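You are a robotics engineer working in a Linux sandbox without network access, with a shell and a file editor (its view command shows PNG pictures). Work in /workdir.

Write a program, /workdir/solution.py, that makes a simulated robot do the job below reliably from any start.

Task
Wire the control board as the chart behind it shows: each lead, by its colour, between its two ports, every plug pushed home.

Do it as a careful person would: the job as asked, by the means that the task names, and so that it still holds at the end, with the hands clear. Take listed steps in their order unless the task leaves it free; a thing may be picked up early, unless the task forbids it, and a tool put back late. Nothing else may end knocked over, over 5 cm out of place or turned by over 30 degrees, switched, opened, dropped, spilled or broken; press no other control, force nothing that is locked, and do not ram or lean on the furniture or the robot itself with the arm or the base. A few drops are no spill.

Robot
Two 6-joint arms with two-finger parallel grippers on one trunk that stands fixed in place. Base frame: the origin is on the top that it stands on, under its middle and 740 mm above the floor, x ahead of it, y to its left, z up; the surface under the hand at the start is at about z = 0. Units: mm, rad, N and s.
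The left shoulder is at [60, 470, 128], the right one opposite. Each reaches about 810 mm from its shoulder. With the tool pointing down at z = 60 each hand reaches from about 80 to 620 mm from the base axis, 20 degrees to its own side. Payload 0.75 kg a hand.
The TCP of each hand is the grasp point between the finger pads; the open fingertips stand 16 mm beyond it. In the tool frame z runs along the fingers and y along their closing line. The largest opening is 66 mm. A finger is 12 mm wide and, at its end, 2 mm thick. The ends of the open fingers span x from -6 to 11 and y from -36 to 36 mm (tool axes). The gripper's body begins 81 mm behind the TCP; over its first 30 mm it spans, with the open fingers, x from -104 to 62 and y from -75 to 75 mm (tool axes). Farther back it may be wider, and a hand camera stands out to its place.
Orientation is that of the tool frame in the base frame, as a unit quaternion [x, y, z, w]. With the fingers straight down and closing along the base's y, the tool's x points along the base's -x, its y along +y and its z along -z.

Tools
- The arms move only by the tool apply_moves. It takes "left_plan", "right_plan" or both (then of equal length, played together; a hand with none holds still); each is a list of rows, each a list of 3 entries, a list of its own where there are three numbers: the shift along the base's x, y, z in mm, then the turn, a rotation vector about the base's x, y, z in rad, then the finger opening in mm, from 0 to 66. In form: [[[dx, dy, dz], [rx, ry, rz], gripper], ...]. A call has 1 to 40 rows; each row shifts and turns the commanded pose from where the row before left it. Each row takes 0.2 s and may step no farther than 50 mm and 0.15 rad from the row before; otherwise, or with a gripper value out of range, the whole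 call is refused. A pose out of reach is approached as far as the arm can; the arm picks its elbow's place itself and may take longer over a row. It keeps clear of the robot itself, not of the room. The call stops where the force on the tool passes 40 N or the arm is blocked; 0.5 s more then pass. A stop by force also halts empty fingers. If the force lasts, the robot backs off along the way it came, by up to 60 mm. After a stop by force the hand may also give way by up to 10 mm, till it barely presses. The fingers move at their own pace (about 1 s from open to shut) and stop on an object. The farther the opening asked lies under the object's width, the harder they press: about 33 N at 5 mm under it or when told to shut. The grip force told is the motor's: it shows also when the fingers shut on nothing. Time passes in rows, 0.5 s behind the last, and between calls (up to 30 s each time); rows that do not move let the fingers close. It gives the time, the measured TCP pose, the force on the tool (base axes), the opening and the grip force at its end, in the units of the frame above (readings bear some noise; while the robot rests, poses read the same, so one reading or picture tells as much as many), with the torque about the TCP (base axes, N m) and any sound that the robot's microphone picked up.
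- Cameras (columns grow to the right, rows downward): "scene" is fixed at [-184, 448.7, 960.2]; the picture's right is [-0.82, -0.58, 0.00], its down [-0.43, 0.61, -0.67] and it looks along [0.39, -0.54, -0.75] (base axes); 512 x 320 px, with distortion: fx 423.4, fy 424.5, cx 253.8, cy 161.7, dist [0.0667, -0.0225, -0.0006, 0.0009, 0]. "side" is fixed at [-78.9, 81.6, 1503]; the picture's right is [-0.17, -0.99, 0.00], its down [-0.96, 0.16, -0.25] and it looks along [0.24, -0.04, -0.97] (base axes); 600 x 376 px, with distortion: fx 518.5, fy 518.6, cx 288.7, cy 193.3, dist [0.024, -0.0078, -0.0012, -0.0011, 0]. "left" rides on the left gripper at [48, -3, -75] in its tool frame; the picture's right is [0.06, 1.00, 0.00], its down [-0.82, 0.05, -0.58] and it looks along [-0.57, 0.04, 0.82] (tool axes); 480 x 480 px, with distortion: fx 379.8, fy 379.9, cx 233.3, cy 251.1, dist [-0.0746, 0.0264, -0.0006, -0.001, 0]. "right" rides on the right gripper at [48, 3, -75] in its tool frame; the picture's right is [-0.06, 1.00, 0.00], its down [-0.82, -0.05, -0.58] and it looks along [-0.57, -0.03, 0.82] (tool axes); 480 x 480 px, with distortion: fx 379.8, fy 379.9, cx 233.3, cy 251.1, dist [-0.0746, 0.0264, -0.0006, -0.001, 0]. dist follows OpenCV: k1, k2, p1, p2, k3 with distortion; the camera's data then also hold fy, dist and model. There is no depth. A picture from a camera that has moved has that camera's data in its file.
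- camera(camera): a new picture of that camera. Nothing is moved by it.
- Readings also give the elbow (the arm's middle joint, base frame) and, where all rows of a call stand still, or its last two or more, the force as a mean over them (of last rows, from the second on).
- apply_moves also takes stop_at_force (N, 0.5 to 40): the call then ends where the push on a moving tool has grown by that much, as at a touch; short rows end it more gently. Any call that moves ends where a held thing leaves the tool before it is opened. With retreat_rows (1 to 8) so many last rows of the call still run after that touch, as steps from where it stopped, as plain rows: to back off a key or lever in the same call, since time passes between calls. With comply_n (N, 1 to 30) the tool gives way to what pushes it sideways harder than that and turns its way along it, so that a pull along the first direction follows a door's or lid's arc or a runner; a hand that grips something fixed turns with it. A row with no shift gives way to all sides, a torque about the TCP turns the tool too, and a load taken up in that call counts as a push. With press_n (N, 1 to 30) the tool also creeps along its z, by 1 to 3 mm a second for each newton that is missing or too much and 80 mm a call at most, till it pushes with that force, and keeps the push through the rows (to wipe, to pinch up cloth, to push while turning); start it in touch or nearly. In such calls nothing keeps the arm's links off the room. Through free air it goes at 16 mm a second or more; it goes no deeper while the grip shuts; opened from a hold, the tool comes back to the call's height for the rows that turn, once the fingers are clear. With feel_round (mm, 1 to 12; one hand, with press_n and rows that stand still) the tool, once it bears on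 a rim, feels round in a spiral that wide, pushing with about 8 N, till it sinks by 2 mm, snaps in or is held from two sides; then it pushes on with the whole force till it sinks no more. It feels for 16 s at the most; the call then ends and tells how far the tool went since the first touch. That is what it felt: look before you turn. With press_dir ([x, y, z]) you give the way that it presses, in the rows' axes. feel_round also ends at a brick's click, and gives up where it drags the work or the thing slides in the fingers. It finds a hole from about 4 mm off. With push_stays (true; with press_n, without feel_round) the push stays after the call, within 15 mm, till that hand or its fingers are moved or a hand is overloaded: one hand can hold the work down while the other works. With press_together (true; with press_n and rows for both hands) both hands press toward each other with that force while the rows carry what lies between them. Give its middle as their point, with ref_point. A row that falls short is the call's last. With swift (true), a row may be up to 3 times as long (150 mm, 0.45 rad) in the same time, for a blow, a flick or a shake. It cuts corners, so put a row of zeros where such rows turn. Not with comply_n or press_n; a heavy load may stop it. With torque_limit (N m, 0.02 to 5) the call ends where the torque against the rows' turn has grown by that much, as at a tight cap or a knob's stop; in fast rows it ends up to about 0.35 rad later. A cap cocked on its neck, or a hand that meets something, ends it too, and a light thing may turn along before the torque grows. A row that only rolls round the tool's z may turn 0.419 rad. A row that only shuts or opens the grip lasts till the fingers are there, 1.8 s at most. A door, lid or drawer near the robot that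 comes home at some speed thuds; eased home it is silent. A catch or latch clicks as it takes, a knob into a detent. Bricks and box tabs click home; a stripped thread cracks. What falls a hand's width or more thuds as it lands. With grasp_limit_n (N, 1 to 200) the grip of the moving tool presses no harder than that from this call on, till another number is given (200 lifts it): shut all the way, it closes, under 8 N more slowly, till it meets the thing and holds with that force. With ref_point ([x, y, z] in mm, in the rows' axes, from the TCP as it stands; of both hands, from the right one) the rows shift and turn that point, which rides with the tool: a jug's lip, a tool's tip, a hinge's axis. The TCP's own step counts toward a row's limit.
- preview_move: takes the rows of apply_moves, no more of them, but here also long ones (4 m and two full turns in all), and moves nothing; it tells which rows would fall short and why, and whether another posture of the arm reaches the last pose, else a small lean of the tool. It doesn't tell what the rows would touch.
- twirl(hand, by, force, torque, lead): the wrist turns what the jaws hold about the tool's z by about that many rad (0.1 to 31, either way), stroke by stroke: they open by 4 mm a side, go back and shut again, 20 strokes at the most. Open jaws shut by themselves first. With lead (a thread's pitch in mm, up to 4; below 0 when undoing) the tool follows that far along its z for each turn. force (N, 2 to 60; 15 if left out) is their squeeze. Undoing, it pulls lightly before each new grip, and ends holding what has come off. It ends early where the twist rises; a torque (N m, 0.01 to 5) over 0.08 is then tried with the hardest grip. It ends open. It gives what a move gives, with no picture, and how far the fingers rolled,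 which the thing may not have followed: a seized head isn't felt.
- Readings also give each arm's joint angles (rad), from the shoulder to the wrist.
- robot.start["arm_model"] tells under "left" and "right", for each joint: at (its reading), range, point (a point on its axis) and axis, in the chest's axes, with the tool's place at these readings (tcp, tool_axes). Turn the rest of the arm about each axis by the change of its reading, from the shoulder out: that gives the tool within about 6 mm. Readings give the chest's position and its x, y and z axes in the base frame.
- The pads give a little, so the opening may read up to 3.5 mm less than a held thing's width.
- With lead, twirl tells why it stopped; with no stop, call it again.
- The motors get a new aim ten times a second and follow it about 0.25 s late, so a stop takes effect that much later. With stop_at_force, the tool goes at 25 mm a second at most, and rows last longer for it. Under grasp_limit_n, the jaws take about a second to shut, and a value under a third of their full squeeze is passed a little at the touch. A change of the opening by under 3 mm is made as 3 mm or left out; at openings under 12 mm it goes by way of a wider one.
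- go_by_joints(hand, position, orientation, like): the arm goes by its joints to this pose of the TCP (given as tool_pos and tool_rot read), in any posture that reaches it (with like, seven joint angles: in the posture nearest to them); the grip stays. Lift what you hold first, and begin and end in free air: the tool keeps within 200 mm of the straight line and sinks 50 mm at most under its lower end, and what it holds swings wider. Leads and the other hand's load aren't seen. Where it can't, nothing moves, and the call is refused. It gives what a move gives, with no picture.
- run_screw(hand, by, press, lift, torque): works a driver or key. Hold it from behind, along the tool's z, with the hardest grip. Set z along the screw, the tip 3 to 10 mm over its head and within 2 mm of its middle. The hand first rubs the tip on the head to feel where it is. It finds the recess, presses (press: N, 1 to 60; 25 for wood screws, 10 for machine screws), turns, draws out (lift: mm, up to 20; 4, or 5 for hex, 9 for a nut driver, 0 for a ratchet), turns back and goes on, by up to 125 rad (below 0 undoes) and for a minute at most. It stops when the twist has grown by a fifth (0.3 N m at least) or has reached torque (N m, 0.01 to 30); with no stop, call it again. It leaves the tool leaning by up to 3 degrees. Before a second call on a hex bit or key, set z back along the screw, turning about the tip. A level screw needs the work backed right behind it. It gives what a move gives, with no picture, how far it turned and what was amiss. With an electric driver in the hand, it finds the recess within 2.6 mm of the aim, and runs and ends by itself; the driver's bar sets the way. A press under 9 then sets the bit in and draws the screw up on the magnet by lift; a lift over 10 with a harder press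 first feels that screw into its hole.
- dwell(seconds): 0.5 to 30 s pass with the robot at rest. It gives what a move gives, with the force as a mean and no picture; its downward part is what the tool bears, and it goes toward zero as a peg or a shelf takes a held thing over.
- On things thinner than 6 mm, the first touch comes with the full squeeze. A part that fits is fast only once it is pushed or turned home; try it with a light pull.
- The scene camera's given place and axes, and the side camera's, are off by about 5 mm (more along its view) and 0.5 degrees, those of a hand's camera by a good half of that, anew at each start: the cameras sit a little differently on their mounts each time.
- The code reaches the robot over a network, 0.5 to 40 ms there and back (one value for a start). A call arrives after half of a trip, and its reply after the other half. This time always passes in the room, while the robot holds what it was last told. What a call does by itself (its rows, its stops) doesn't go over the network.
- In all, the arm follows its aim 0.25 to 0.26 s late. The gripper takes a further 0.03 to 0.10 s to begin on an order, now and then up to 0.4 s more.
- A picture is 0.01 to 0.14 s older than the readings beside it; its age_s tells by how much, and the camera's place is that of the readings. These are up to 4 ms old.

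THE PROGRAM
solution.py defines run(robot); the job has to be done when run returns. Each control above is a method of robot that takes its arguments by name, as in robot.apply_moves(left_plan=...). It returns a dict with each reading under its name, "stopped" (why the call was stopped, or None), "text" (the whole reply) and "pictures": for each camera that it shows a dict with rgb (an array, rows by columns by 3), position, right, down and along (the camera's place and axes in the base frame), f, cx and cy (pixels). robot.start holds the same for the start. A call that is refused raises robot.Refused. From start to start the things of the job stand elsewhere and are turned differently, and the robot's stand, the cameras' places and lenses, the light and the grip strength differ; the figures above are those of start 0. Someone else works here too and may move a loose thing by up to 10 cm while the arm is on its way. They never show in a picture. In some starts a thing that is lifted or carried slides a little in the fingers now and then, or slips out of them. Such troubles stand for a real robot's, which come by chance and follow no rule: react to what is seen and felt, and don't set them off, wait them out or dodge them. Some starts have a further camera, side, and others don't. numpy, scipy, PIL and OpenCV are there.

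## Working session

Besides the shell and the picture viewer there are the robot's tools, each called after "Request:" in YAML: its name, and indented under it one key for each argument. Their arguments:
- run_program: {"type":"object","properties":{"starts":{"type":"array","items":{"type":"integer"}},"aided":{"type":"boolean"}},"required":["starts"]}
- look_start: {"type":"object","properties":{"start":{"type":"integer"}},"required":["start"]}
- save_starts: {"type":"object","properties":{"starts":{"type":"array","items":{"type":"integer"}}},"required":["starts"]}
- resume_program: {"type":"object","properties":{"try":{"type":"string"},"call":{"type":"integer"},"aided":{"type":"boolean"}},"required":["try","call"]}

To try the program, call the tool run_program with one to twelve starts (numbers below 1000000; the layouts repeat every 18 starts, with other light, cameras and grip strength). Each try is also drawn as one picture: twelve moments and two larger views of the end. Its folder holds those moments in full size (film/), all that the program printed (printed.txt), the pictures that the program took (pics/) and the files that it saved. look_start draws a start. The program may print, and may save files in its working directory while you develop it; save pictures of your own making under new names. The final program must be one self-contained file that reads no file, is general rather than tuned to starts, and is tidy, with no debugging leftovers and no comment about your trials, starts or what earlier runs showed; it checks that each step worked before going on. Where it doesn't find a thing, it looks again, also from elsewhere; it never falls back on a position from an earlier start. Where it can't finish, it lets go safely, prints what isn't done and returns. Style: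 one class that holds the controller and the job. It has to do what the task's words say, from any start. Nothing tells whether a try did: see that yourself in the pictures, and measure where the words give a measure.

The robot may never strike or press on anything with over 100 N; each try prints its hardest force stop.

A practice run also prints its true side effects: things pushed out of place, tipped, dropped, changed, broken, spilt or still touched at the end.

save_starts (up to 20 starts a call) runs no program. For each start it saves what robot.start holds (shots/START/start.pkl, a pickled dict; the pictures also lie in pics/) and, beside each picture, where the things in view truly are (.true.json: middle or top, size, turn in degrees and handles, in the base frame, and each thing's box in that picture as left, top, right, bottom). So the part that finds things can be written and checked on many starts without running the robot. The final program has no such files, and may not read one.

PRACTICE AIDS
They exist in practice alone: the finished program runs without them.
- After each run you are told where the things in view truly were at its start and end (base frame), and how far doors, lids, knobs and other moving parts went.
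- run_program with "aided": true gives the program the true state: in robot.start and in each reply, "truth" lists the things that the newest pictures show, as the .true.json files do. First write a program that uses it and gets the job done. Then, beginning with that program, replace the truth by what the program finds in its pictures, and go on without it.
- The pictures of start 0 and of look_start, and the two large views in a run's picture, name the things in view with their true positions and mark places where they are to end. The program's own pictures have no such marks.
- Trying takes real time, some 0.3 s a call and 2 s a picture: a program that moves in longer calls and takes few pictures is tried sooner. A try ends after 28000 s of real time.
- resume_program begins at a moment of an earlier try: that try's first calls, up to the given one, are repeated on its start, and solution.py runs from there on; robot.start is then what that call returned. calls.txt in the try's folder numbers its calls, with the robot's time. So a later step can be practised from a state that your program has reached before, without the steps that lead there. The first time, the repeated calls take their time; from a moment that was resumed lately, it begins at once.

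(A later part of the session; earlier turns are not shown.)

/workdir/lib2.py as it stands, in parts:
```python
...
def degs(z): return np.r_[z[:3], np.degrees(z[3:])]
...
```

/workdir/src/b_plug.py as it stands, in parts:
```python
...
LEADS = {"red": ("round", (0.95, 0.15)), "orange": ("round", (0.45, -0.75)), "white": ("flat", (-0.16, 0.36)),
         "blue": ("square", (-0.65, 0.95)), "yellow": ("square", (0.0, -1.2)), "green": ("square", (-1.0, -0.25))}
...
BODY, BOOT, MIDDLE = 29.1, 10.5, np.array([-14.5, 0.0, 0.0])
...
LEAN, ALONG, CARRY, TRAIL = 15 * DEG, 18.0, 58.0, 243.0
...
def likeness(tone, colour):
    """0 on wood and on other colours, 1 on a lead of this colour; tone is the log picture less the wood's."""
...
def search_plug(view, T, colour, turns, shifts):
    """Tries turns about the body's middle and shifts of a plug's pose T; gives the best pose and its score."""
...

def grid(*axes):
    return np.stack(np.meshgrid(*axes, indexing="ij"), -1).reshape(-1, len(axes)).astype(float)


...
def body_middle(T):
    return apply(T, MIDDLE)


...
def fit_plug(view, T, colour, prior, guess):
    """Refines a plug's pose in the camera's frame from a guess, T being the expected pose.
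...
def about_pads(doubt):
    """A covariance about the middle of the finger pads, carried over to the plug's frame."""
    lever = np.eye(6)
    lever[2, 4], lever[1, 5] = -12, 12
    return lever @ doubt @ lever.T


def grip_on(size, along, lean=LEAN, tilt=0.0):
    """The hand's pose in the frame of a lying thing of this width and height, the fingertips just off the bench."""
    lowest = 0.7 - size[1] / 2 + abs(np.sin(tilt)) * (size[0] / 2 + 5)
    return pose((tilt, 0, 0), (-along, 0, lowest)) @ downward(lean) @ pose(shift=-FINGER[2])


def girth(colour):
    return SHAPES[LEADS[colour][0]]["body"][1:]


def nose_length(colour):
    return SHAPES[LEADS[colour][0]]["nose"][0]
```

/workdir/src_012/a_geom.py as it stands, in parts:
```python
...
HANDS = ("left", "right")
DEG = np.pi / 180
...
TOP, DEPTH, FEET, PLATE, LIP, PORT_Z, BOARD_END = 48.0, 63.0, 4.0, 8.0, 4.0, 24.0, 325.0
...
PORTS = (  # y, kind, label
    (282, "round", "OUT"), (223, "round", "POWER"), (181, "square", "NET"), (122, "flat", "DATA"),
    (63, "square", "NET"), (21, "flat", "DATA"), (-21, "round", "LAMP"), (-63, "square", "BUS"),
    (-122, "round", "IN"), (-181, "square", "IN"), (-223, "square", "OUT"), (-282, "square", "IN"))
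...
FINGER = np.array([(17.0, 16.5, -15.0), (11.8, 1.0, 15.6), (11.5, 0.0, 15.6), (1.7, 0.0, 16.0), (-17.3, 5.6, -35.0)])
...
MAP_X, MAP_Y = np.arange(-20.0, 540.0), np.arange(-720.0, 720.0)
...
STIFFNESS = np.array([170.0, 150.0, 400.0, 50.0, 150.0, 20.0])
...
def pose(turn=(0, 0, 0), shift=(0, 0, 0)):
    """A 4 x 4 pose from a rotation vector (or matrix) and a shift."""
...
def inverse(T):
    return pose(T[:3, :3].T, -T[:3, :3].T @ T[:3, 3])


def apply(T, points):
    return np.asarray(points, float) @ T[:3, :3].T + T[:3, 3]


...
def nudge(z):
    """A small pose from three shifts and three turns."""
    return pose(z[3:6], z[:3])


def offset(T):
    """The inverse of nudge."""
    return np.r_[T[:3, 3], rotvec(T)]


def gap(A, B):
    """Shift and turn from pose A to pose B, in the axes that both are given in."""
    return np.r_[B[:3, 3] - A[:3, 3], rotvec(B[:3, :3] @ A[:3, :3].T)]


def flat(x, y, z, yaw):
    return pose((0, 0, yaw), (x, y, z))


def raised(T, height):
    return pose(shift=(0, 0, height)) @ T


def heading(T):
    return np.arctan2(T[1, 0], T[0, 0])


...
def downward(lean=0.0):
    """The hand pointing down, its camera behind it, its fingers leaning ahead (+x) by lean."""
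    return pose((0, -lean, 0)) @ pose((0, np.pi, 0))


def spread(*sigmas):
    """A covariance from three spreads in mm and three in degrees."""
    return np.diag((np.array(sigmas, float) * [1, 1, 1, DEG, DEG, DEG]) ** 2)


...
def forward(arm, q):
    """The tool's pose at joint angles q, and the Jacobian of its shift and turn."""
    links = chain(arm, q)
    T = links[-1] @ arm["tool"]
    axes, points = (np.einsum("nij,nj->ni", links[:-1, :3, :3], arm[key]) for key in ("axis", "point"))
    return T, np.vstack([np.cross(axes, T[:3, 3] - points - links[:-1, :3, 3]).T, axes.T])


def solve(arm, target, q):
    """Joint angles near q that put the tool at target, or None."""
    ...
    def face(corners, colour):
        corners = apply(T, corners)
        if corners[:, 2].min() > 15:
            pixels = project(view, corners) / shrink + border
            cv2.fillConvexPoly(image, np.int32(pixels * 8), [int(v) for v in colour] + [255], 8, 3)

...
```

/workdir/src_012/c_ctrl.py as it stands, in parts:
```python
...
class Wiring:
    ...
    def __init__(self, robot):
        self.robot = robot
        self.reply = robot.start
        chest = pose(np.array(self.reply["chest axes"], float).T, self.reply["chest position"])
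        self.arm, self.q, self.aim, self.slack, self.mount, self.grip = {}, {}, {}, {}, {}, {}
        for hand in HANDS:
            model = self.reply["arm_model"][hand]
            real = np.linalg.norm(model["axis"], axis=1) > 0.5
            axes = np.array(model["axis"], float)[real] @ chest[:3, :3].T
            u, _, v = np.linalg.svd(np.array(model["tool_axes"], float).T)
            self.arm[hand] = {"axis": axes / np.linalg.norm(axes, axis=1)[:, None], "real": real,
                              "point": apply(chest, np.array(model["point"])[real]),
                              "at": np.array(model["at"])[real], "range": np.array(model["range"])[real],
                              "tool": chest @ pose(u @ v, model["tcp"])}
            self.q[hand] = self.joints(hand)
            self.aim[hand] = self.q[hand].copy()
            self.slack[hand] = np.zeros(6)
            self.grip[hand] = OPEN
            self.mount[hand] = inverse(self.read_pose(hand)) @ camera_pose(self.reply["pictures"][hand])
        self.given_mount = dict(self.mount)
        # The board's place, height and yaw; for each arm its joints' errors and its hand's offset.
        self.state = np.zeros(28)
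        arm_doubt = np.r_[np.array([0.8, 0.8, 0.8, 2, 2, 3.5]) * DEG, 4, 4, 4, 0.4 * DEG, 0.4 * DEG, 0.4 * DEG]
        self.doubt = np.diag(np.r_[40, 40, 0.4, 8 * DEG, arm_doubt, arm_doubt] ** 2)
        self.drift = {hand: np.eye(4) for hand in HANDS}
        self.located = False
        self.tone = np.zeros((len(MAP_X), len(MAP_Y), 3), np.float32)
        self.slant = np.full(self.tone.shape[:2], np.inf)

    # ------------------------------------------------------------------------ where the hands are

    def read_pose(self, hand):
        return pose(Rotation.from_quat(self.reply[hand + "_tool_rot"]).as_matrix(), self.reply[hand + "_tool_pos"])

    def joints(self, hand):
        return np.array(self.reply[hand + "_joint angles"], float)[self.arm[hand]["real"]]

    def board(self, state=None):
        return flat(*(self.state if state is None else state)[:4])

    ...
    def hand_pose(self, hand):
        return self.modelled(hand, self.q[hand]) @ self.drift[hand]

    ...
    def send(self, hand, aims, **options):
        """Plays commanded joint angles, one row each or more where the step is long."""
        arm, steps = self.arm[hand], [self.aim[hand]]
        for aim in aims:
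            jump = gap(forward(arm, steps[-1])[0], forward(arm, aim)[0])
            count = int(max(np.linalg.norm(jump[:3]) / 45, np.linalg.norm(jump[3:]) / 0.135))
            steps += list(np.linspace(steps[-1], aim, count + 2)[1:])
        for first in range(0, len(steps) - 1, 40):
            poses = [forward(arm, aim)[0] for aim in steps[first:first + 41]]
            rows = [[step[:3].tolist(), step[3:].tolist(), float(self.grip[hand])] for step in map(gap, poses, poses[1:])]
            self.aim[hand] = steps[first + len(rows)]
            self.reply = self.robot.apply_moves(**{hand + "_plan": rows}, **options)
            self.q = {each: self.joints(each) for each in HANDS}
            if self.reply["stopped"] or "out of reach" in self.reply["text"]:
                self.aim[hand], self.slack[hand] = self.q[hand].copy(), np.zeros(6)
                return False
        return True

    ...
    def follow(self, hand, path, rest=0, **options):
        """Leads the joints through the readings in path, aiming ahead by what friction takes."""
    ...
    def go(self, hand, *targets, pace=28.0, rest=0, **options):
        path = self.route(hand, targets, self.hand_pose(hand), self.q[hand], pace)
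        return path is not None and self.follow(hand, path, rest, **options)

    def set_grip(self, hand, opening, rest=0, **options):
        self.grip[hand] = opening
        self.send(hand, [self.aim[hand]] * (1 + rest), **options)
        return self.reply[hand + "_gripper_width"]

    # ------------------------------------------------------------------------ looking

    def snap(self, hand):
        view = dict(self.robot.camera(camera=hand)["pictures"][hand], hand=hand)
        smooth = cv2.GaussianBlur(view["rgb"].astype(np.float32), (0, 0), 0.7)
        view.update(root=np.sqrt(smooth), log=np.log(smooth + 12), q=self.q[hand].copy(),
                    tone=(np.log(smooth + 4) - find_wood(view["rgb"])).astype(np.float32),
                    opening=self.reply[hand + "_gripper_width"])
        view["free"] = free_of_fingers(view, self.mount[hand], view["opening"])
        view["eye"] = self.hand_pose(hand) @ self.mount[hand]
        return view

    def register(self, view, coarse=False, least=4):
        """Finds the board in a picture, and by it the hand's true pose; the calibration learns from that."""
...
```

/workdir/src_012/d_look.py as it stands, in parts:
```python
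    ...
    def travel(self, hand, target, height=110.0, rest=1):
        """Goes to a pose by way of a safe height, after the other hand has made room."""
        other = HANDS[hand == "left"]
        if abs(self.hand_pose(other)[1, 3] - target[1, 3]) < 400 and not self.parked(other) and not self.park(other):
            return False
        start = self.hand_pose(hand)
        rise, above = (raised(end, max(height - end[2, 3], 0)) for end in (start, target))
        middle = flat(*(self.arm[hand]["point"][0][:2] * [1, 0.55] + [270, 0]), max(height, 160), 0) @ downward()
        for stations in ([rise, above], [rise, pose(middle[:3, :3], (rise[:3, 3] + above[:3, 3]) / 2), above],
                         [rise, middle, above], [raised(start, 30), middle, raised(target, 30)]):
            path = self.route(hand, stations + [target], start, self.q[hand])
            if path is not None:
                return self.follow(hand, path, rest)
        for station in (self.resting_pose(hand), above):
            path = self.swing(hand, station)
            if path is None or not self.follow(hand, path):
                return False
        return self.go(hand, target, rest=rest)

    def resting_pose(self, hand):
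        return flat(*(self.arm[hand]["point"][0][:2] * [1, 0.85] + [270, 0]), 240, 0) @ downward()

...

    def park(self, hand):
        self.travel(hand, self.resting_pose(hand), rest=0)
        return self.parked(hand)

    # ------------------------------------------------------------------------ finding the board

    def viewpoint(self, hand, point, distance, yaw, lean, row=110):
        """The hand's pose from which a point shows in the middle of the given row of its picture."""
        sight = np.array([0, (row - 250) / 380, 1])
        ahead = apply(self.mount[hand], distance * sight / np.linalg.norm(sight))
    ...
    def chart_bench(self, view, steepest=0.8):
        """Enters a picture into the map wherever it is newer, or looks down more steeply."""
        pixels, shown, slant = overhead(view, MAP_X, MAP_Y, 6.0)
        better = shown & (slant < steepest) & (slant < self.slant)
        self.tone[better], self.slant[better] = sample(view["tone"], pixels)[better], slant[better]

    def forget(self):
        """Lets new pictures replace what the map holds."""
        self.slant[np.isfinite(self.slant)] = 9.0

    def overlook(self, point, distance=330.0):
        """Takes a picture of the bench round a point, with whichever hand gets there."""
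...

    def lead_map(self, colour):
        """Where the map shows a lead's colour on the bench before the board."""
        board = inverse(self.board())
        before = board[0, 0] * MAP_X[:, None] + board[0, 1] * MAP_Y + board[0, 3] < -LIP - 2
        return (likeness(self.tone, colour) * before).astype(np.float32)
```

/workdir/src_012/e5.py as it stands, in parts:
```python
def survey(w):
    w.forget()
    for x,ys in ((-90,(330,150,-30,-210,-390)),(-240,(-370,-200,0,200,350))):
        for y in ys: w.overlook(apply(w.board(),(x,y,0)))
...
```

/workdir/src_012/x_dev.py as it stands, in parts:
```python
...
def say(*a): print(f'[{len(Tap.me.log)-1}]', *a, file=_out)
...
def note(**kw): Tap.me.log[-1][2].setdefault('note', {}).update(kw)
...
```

View /workdir/v/a.png

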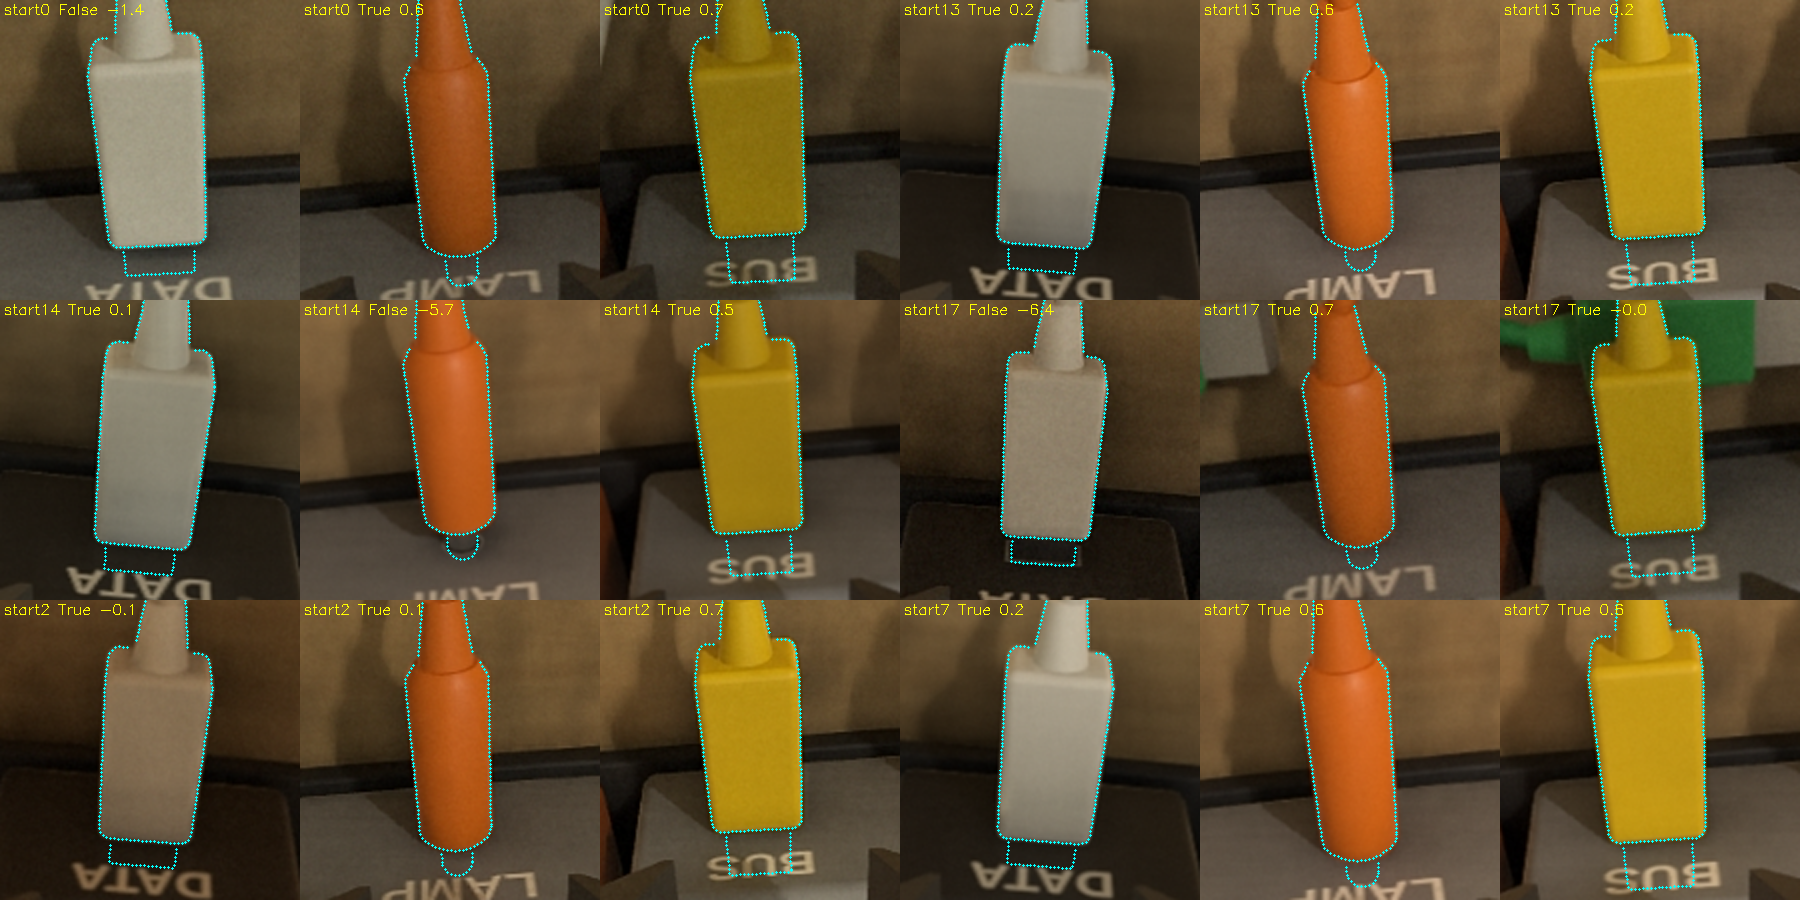

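```bash
cd /workdir && python - <<'E'
p='src/c_ctrl.py'; s=open(p).read()
s=s.replace('''        self.slant = np.full(self.tone.shape[:2], np.inf)
''','''        self.slant = np.full(self.tone.shape[:2], np.inf)
        # Each lead's ports by the chart, the colour that is plugged into a port, the places where
        # a lead couldn't be taken, and how often each was worked on.
        self.chart, self.plugged = {}, {}
        self.shunned = {colour: [] for colour in LEADS}
        self.tries = dict.fromkeys(LEADS, 0)
        self.snaps = 0
''')
s=s.replace('''            self.q = {each: self.joints(each) for each in HANDS}
''','''            self.q = {each: self.joints(each) for each in HANDS}
            self.snaps += "snap" in str(self.reply.get("heard"))
''')
s=s.replace('''        view["eye"] = self.hand_pose(hand) @ self.mount[hand]
        return view
''','''        view["eye"] = self.hand_pose(hand) @ self.mount[hand]
        view["hidden"] = [3 * port for port in self.plugged]
        return view
''')
s=s.replace('''        return self.reply[hand + "_gripper_width"]
''','''        return self.reply[hand + "_gripper_width"]

    def holds(self, hand):
        return self.grip[hand] == 0 and self.reply[hand + "_gripper_width"] > 1.5
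''')
open(p,'w').write(s)
p='src/d_look.py'; s=open(p).read()
s=s.replace('''        if abs(self.hand_pose(other)[1, 3] - target[1, 3]) < 400 and not self.parked(other) and not self.park(other):
            return False
''','''        if target is not self.resting[hand] and not self.park(other):
            return False
''')
s=s.replace("for station in (self.resting_pose(hand), above):","for station in (self.resting[hand], above):")
a=s.index('    def resting_pose('); b=s.index('    # ------------------------------------------------------------------------ finding the board')
s=s[:a]+'''    def park(self, hand):
        def parked():
            return np.linalg.norm(gap(self.hand_pose(hand), self.resting[hand])[:3]) < 60

        if not parked():
            self.travel(hand, self.resting[hand], rest=0)
        return parked()

'''+s[b:]
a=s.index('    def lead_map(')
s=s[:a]+'''    def survey(self, wanted):
        """Takes new pictures till they cover the wanted cells of the map."""
        self.forget()
        wanted = wanted & self.bench()
        point = self.hand_pose(HANDS[not self.park_only("left")])[:3, 3]
        for _ in range(16):
            unseen = cv2.GaussianBlur((wanted & (self.slant > 1))[::5, ::5].astype(np.float32), (0, 0), 10)
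            if unseen.max() < 0.1:
                break
            away = np.linalg.norm(CELLS[::5, ::5] - point * [1, 1, 0], axis=-1)
            point = CELLS[::5, ::5][np.unravel_index((unseen / (1 + away / 2000)).argmax(), unseen.shape)]
            self.overlook(point)
            wanted &= np.linalg.norm(CELLS - point, axis=-1) > 45

    def bench(self):
        """The cells of the map that lie before the board and clear of the robot."""
        x, y, _ = np.moveaxis(apply(inverse(self.board()), CELLS), -1, 0)
        free = (x < -LIP - 2) & (np.linalg.norm(CELLS, axis=-1) > 60) & (CELLS[..., 0] > 20)
        for hand in HANDS:
            free &= np.linalg.norm(CELLS[..., :2] - self.arm[hand]["point"][0][:2], axis=-1) > 105
        return free

    def lead_map(self, colour):
        """Where the map shows a lead's colour on the bench."""
        return (likeness(self.tone, colour) * self.bench()).astype(np.float32)

    def erase(self, colour):
        """Takes a lead off the map; gives the cells where it was."""
        cells = cv2.dilate((self.lead_map(colour) > 0.3).astype(np.uint8), np.ones((7, 7), np.uint8)) > 0
        self.tone[cells], self.slant[cells] = 0, np.inf
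        return cells
'''
open(p,'w').write(s)
E
grep -n "MAP_X" src/a_geom.py src/b_plug.py
```

```text
src/a_geom.py:32:MAP_X, MAP_Y = np.arange(-20.0, 540.0), np.arange(-720.0, 720.0)
src/b_plug.py:162:    return np.stack([points[..., 1] - MAP_Y[0], points[..., 0] - MAP_X[0]], -1)
src/b_plug.py:199:        found.append((score[best], flat(MAP_X[i] + front.real, MAP_Y[j] + front.imag, height / 2, yaw)))
```

```bash
cd /workdir && python - <<'E'
p='src/a_geom.py'; s=open(p).read()
s=s.replace('''np.arange(-720.0, 720.0)
''','''np.arange(-720.0, 720.0)
CELLS = np.stack(np.meshgrid(MAP_X, MAP_Y, [0.0], indexing="ij"), -1)[:, :, 0]
''')
open(p,'w').write(s)
p='src/c_ctrl.py'; s=open(p).read()
s=s.replace('''        self.given_mount = dict(self.mount)
''','''        self.given_mount = dict(self.mount)
        self.resting = {hand: flat(*(self.arm[hand]["point"][0][:2] * [1, 0.85] + [270, 0]), 240, 0) @ downward()
                        for hand in HANDS}
        self.busy = HANDS[0]
''')
s=s.replace('''        self.slant = np.full(self.tone.shape[:2], np.inf)
''','''        self.slant = np.full(self.tone.shape[:2], np.inf)
        self.bench = np.zeros(self.tone.shape[:2], bool)
''')
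s=s.replace('''        arm, steps = self.arm[hand], [self.aim[hand]]
''','''        arm, steps, self.busy = self.arm[hand], [self.aim[hand]], hand
''')
open(p,'w').write(s)
p='src/d_look.py'; s=open(p).read()
a=s.index('    def survey(')
s=s[:a]+'''    def survey(self, wanted):
        """Takes new pictures till they cover the wanted cells of the map."""
        self.forget()
        cells, wanted = CELLS[::5, ::5], (wanted & self.bench)[::5, ::5]
        point = self.hand_pose(self.busy)[:3, 3]
        for _ in range(16):
            unseen = cv2.GaussianBlur((wanted & (self.slant[::5, ::5] > 1)).astype(np.float32), (0, 0), 10)
            if unseen.max() < 0.1:
                break
            worth = unseen * wanted / (1 + np.linalg.norm(cells - point, axis=-1) / 2000)
            point = cells[np.unravel_index(worth.argmax(), worth.shape)]
            self.overlook(point)
            wanted = wanted & (np.linalg.norm(cells - point, axis=-1) > 45)

    def lay_out_bench(self):
        """Marks the cells of the map that lie before the board and clear of the robot."""
        self.bench = (apply(inverse(self.board()), CELLS)[..., 0] < -LIP - 2) & (CELLS[..., 0] > 20) & ~around((0, 0), 60)
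        for hand in HANDS:
            self.bench &= ~around(self.arm[hand]["point"][0], 105)

    def strip(self, depth, reach):
        """The cells up to so far before the board, and so far to either side of its middle."""
        x, y, _ = np.moveaxis(apply(inverse(self.board()), CELLS), -1, 0)
        return (x > -depth) & (np.abs(y) < reach)

    def lead_map(self, colour):
        """Where the map shows a lead's colour on the bench."""
        return (likeness(self.tone, colour) * self.bench).astype(np.float32)

    def erase(self, colour):
        """Takes a lead off the map; gives the cells where it was."""
        cells = widened(self.lead_map(colour) > 0.3, 3)
        self.tone[cells], self.slant[cells] = 0, np.inf
        return cells
'''
open(p,'w').write(s)
p='src/b_plug.py'; s=open(p).read()
s=s.replace('''def grid(*axes):''','''def around(point, radius):
    """The cells of the map near a point."""
    return np.hypot(MAP_X[:, None] - point[0], MAP_Y - point[1]) < radius


def room_from(cells):
    """How far each cell of the map is from the nearest of these."""
    return cv2.distanceTransform((~cells).astype(np.uint8), cv2.DIST_L2, 5)


def widened(cells, by):
    return room_from(cells) <= by


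def grid(*axes):''')
open(p,'w').write(s)
E
cat > src/e_hand.py <<'E'

    # ------------------------------------------------------------------------ seeing a plug from close by

    def see_lying(self, view, colour, plug, doubt):
        """A lying plug's pose from a close picture, or None; doubt is how far it may be from where it was."""
        height = girth(colour)[1]
        expected = inverse(view["eye"]) @ plug
        steps = np.linspace(-1, 1, 11)
        guess, _ = search_plug(view, expected, colour, grid([0], [0], steps[1::2] * 2 * doubt * DEG),
                               grid(np.linspace(-2, 2, 21) * doubt, steps * doubt * 0.6, [0]))
        loose, share = fit_plug(view, guess, colour, spread(3, 3, 4, 8, 6, 4), guess)
        seen = view["eye"] @ loose
        middle, eye = body_middle(seen), view["eye"][:3, 3]
        say('   lying', round(share, 2), np.r_[middle[2] - height / 2, np.degrees(np.arcsin(seen[2, :2]))], (inverse(plug) @ seen)[:2, 3]); note(plug=loose, col=colour, stage='lying')  #D
        if abs(middle[2] - height / 2) < 2.5 and abs(seen[2, 0]) < 0.08:
            middle = eye + (middle - eye) * (eye[2] - height / 2) / (eye[2] - middle[2])
            level = inverse(view["eye"]) @ flat(*middle, heading(seen)) @ pose(shift=-MIDDLE)
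            seen = view["eye"] @ fit_plug(view, level, colour, spread(3, 3, 0.3, 0.3, 0.3, 4), level)[0]
        return seen if share > 0.45 else None

    def see_held(self, view, colour, held):
        """The held plug's pose in the hand's frame, or None where the picture doesn't show it there."""
        mount = self.mount[view["hand"]]
        expected = inverse(mount) @ held
        guess, _ = search_plug(view, expected, colour, grid([0], np.arange(-16, 17, 2) * DEG, [0]),
                               grid([-1, 0, 1], [0], [-0.5, 0, 0.5]))
        seen, share = fit_plug(view, expected, colour, about_pads(spread(1, 0.3, 0.4, 0.7, 5, 0.7)), guess)
        if share < 0.75:
            guess, _ = search_plug(view, expected, colour, grid([0], np.arange(-36, 37, 4) * DEG, [0]),
                                   grid(np.arange(-10, 10.1, 0.8), [0], np.arange(-7, 4.1, 1.2)))
            slipped, more = fit_plug(view, guess, colour, spread(3, 0.3, 2, 0.7, 5, 0.7), guess)
            if more > share + 0.1:
                seen, share = slipped, more
        say('   held', round(share, 2), degs(offset(inverse(expected) @ seen))); note(plug=seen, col=colour, stage='held')  #D
        return mount @ seen if share > 0.4 else None

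    def see_plugged(self, hand, port):
        """How far the plug in a port stands out from being home, or None where there is no such plug."""
        colour = self.plugged[port]
        for aside in (0, 20, -20):
            self.grip[hand] = 30
            self.travel(hand, raised(self.socket(port) @ flat(0, 0, 0, aside * DEG) @ usual_grip(colour), 45), 0, 1)
            view = self.snap(hand)
            if not self.register(view) and not self.register(view, coarse=True):
                continue
            expected = inverse(view["eye"]) @ self.socket(port)
            guess, _ = search_plug(view, expected, colour, np.zeros((1, 3)), grid(np.arange(-11, 2, 0.7), *[(-1, 0, 1)] * 2))
            seen, share = fit_plug(view, expected, colour, spread(6, 0.5, 0.3, 1, 1.5, 1.5), guess)
            say('   plugged', port, round(share, 2), degs(offset(inverse(expected) @ seen))); note(plug=seen, col=colour, stage='plugged')  #D
            if share > 0.55:
                return -(inverse(expected) @ seen)[0, 3]
        return None

    # ------------------------------------------------------------------------ taking and putting down

    def hover(self, hand, target):
        """Enters a picture from a little above a grip into the map."""
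        self.grip[hand] = 40
        if not self.travel(hand, raised(target, 50), rest=2):
            return None
        view = self.snap(hand)
        self.forget()
        self.chart_bench(view, 1.2)
        return view

    def settle(self, hand, target, tries):
        """Goes to a pose nearby and corrects what friction leaves; False if the hand comes down on something."""
        for _ in range(tries):
            moved = self.go(hand, target, pace=10, rest=1)
            miss = gap(target, self.hand_pose(hand))[:3]
            if not moved or (miss[2] > 2 and self.reply[hand + "_force"][2] > 8):
                say('   blocked', miss, self.reply[hand + '_force'])  #D
                return False
            if np.linalg.norm(miss) < 0.8:
                break
        return True

    def let_go(self, hand):
        """Takes the load off the fingers, opens them and rises."""
        if self.grip[hand] == 0:
            self.follow(hand, [self.q[hand]])
            self.set_grip(hand, 26)
        self.go(hand, raised(self.hand_pose(hand), 45))

    def pick(self, hand, colour, plug):
        """Takes a lying plug by its sides and lifts it; gives its pose in the hand's frame, or None."""
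        (width, height), grip = girth(colour), usual_grip(colour)
        self.grip[hand] = width + 9
        for over, tries in ((18, 1), (7, 1), (0, 3)):
            if not self.settle(hand, raised(flat(*plug[:2, 3], height / 2, heading(plug)) @ grip, over), tries):
                return None
            if over != 7:
                seen = self.see_lying(self.snap(hand), colour, plug, 2.5)
                plug = plug if seen is None else seen
        shift = offset(grip @ inverse(self.hand_pose(hand)) @ plug) * [1, 0, 1, 0, 1, 0]
        opening = self.set_grip(hand, 0)
        say('   gripped', opening, degs(shift))  #D
        if not width - 2.7 < opening < width + 1:
            return None
        self.go(hand, raised(self.hand_pose(hand), 30), rest=1)
        return self.see_held(self.snap(hand), colour, inverse(grip) @ nudge(shift))

    def put_back(self, hand, stations):
        """Carries what the hand still holds back along the stations, and lets go of it at the first."""
        if self.holds(hand):
            nearest = np.argmin([np.linalg.norm(gap(self.hand_pose(hand), station)[:3]) for station in stations])
            self.go(hand, *stations[nearest::-1])
        self.let_go(hand)

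    # ------------------------------------------------------------------------ plugging in

    def socket(self, port, out=0.0, up=0.0):
        """The pose of a plug that is home in a port, or so far before and above that."""
        return self.board() @ pose(shift=(-out, PORTS[port][0], PORT_Z + up))

    def nose_place(self, hand, nose, port):
        """Where a point of the hand is from a port's mouth, in the board's axes, and how the joints shift it."""
        T, J = forward(self.arm[hand], self.q[hand])
        mouth = inverse(self.socket(port))
        return apply(mouth @ self.hand_pose(hand), nose), mouth[:3, :3] @ (J[:3] + np.cross(J[3:].T, T[:3, :3] @ nose).T)

    def creep(self, hand, nose, port, place):
        """A short, fine move of the nose; the wrist's joints, which move in jerks, stay as they are."""
        at, J = self.nose_place(hand, nose, port)
        self.follow(hand, [self.q[hand] + np.r_[np.linalg.solve(J[:, :3], place - at), 0, 0, 0]], rest=1)
        return self.nose_place(hand, nose, port)[0] - place

    def push(self, hand, nose, port, length, place):
        """Pushes the nose along the port's axis with a growing force, till it snaps home or proves to be on the face.

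        Gives how deep it went.
        """
        unloaded, lag = self.aim[hand] - self.slack[hand] - self.q[hand], self.slack[hand][:3]
        wrist, lift, snaps = self.aim[hand][3:], 0.0, self.snaps
        at, J = self.nose_place(hand, nose, port)
        for force in range(0, 29, 4):
            lift += 0.5 * (place[2] - at[2]) * (force > 0)
            way = np.clip(length + 0.7 - at[0], 0.5, 2.5), (place[1] - at[1]) * (at[0] < -0.8), place[2] - at[2] + lift
            aim = np.r_[self.q[hand][:3] + unloaded[:3] + lag + np.linalg.solve(J[:, :3], way), wrist]
            aim += J[0] / 1000 * force / STIFFNESS
            free = self.send(hand, [(self.aim[hand] + aim) / 2, aim, aim])
            at, J = self.nose_place(hand, nose, port)
            say('   push', force, at, self.reply[hand + '_force'])  #D
            if not free:
                break
            self.slack[hand] = aim - self.q[hand] - unloaded
            if self.snaps > snaps or (force >= 8 and at[0] < min(force / 4 - 1.2, 3)) or at[0] > length + 3:
                break
        return length if self.snaps > snaps else at[0]

    def insert(self, hand, colour, held, port):
        """Brings the held plug into a port; False if it sits badly in the fingers or finds no way in."""
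        length = nose_length(colour)
        for aside, up in ((0, 0), (0, 0), (0, 0.9), (0, -0.9), (1, 0), (-1, 0), (0, 1.8), (0, -1.8)):
            if not self.go(hand, self.socket(port, length + 35, 5) @ inverse(held), pace=15, rest=1) and not self.holds(hand):
                return False
            view = self.snap(hand)
            marks = self.register(view) or self.register(view, coarse=True)
            held = self.see_held(view, colour, held)
            if held is None or not sits_well(held, colour):
                return False
            if not marks or not all(self.go(hand, self.socket(port, length + out) @ inverse(held), pace=10, rest=rest)
                                    for out, rest in ((20, 0), (11, 1))):
                continue
            marks = self.register(self.snap(hand))
            nose, place = apply(held, (length, 0, 0)), np.array([-1.5, aside, up])
            for _ in range(2):
                miss = self.creep(hand, nose, port, place)
                say('   crept', marks, miss)  #D
                if np.abs(miss[1:]).max() < 1.2:
                    break
            if self.push(hand, nose, port, length, place) > 3:
                return True
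            self.go(hand, self.socket(port, length + 8) @ inverse(held), pace=12)
        return False

    def secure(self, hand, port):
        """Looks whether the plug in a port is home, and else takes it anew and pushes it on."""
        colour = self.plugged[port]
        grip = grip_on(girth(colour), ALONG + 2)
        for tries_left in (3, 2, 1, 0):
            out = self.see_plugged(hand, port)
            if out is None:
                del self.plugged[port]
            if out is None or out < 0.8 or not tries_left:
                return out is not None and out < 0.8
            self.grip[hand] = girth(colour)[0] + 9
            if all(self.settle(hand, raised(self.socket(port, out) @ grip, over), 2) for over in (18, 0)):
                nose = apply(inverse(self.hand_pose(hand)) @ self.socket(port, out), (nose_length(colour), 0, 0))
                self.set_grip(hand, 0)
                self.push(hand, nose, port, nose_length(colour), np.zeros(3))
            self.let_go(hand)
E
cat >> src/b_plug.py <<'E'


def usual_grip(colour):
    return grip_on(girth(colour), ALONG)


def sits_well(held, colour):
    """Whether a plug that sits so in the fingers can be brought home without their meeting the module."""
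    hand = inverse(held)
    tip, root = apply(hand, FINGER[3:])
    foremost = tip[0] + max(root[0] - tip[0], 0) * (TOP - PORT_Z - tip[2]) / (root[2] - tip[2])
    return foremost < 2 and tip[0] > -BODY + 6 and tip[2] < 1.5 and -5 * DEG < np.arcsin(hand[0, 2]) < 40 * DEG
E
python - <<'E'
import sys; sys.path.insert(0,'/workdir')
from lib2 import *
for lean in (0,5,10,15,25,35):
  for along in (11,14,17,18,24):
    hand=grip_on((16,12),along,lean*DEG); tip,root=apply(hand,FINGER[3:]); print(lean,along,tip,root,round(tip[0] + max(root[0] - tip[0], 0) * (TOP - PORT_Z - tip[2]) / (root[2] - tip[2]),1),np.degrees(np.arcsin(hand[0,2])).round())
E
```

```text
0 11 [-1.2  0.  -5.7] [17.8  5.6 45.3] 9.9 0.0
0 14 [-4.2  0.  -5.7] [14.8  5.6 45.3] 6.9 0.0
0 17 [-7.2  0.  -5.7] [11.8  5.6 45.3] 3.9 0.0
0 18 [-8.2  0.  -5.7] [10.8  5.6 45.3] 2.9 0.0
0 24 [-14.2   0.   -5.7] [ 4.8  5.6 45.3] -3.1 0.0
5 11 [-1.2   0.   -4.84] [13.28  5.6  47.62] 6.8 5.0
5 14 [-4.2   0.   -4.84] [10.28  5.6  47.62] 3.8 5.0
5 17 [-7.2   0.   -4.84] [ 7.28  5.6  47.62] 0.8 5.0
5 18 [-8.2   0.   -4.84] [ 6.28  5.6  47.62] -0.2 5.0
5 24 [-14.2    0.    -4.84] [ 0.28  5.6  47.62] -6.2 5.0
10 11 [-1.28  0.   -3.99] [ 8.58  5.6  49.53] 3.9 10.0
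10 14 [-4.28  0.   -3.99] [ 5.58  5.6  49.53] 0.9 10.0
10 17 [-7.28  0.   -3.99] [ 2.58  5.6  49.53] -2.1 10.0
10 18 [-8.28  0.   -3.99] [ 1.58  5.6  49.53] -3.1 10.0
10 24 [-14.28   0.    -3.99] [-4.42  5.6  49.53] -9.1 10.0
15 11 [-1.43  0.   -3.15] [ 3.72  5.6  51.03] 1.2 15.0
15 14 [-4.43  0.   -3.15] [ 0.72  5.6  51.03] -1.8 15.0
15 17 [-7.43  0.   -3.15] [-2.28  5.6  51.03] -4.8 15.0
15 18 [-8.43  0.   -3.15] [-3.28  5.6  51.03] -5.8 15.0
15 24 [-14.43   0.    -3.15] [-9.28  5.6  51.03] -11.8 15.0
25 11 [-1.95  0.   -1.52] [-6.28  5.6  52.73] -1.9 25.0
25 14 [-4.95  0.   -1.52] [-9.28  5.6  52.73] -4.9 25.0
25 17 [-7.95  0.   -1.52] [-12.28   5.6   52.73] -7.9 25.0
25 18 [-8.95  0.   -1.52] [-13.28   5.6   52.73] -8.9 25.0
25 24 [-14.95   0.    -1.52] [-19.28   5.6   52.73] -14.9 25.0
35 11 [-2.74  0.   -0.01] [-16.43   5.6   52.67] -2.7 35.0
35 14 [-5.74  0.   -0.01] [-19.43   5.6   52.67] -5.7 35.0
35 17 [-8.74  0.   -0.01] [-22.43   5.6   52.67] -8.7 35.0
35 18 [-9.74  0.   -0.01] [-23.43   5.6   52.67] -9.7 35.0
35 24 [-15.74   0.    -0.01] [-29.43   5.6   52.67] -15.7 35.0
```

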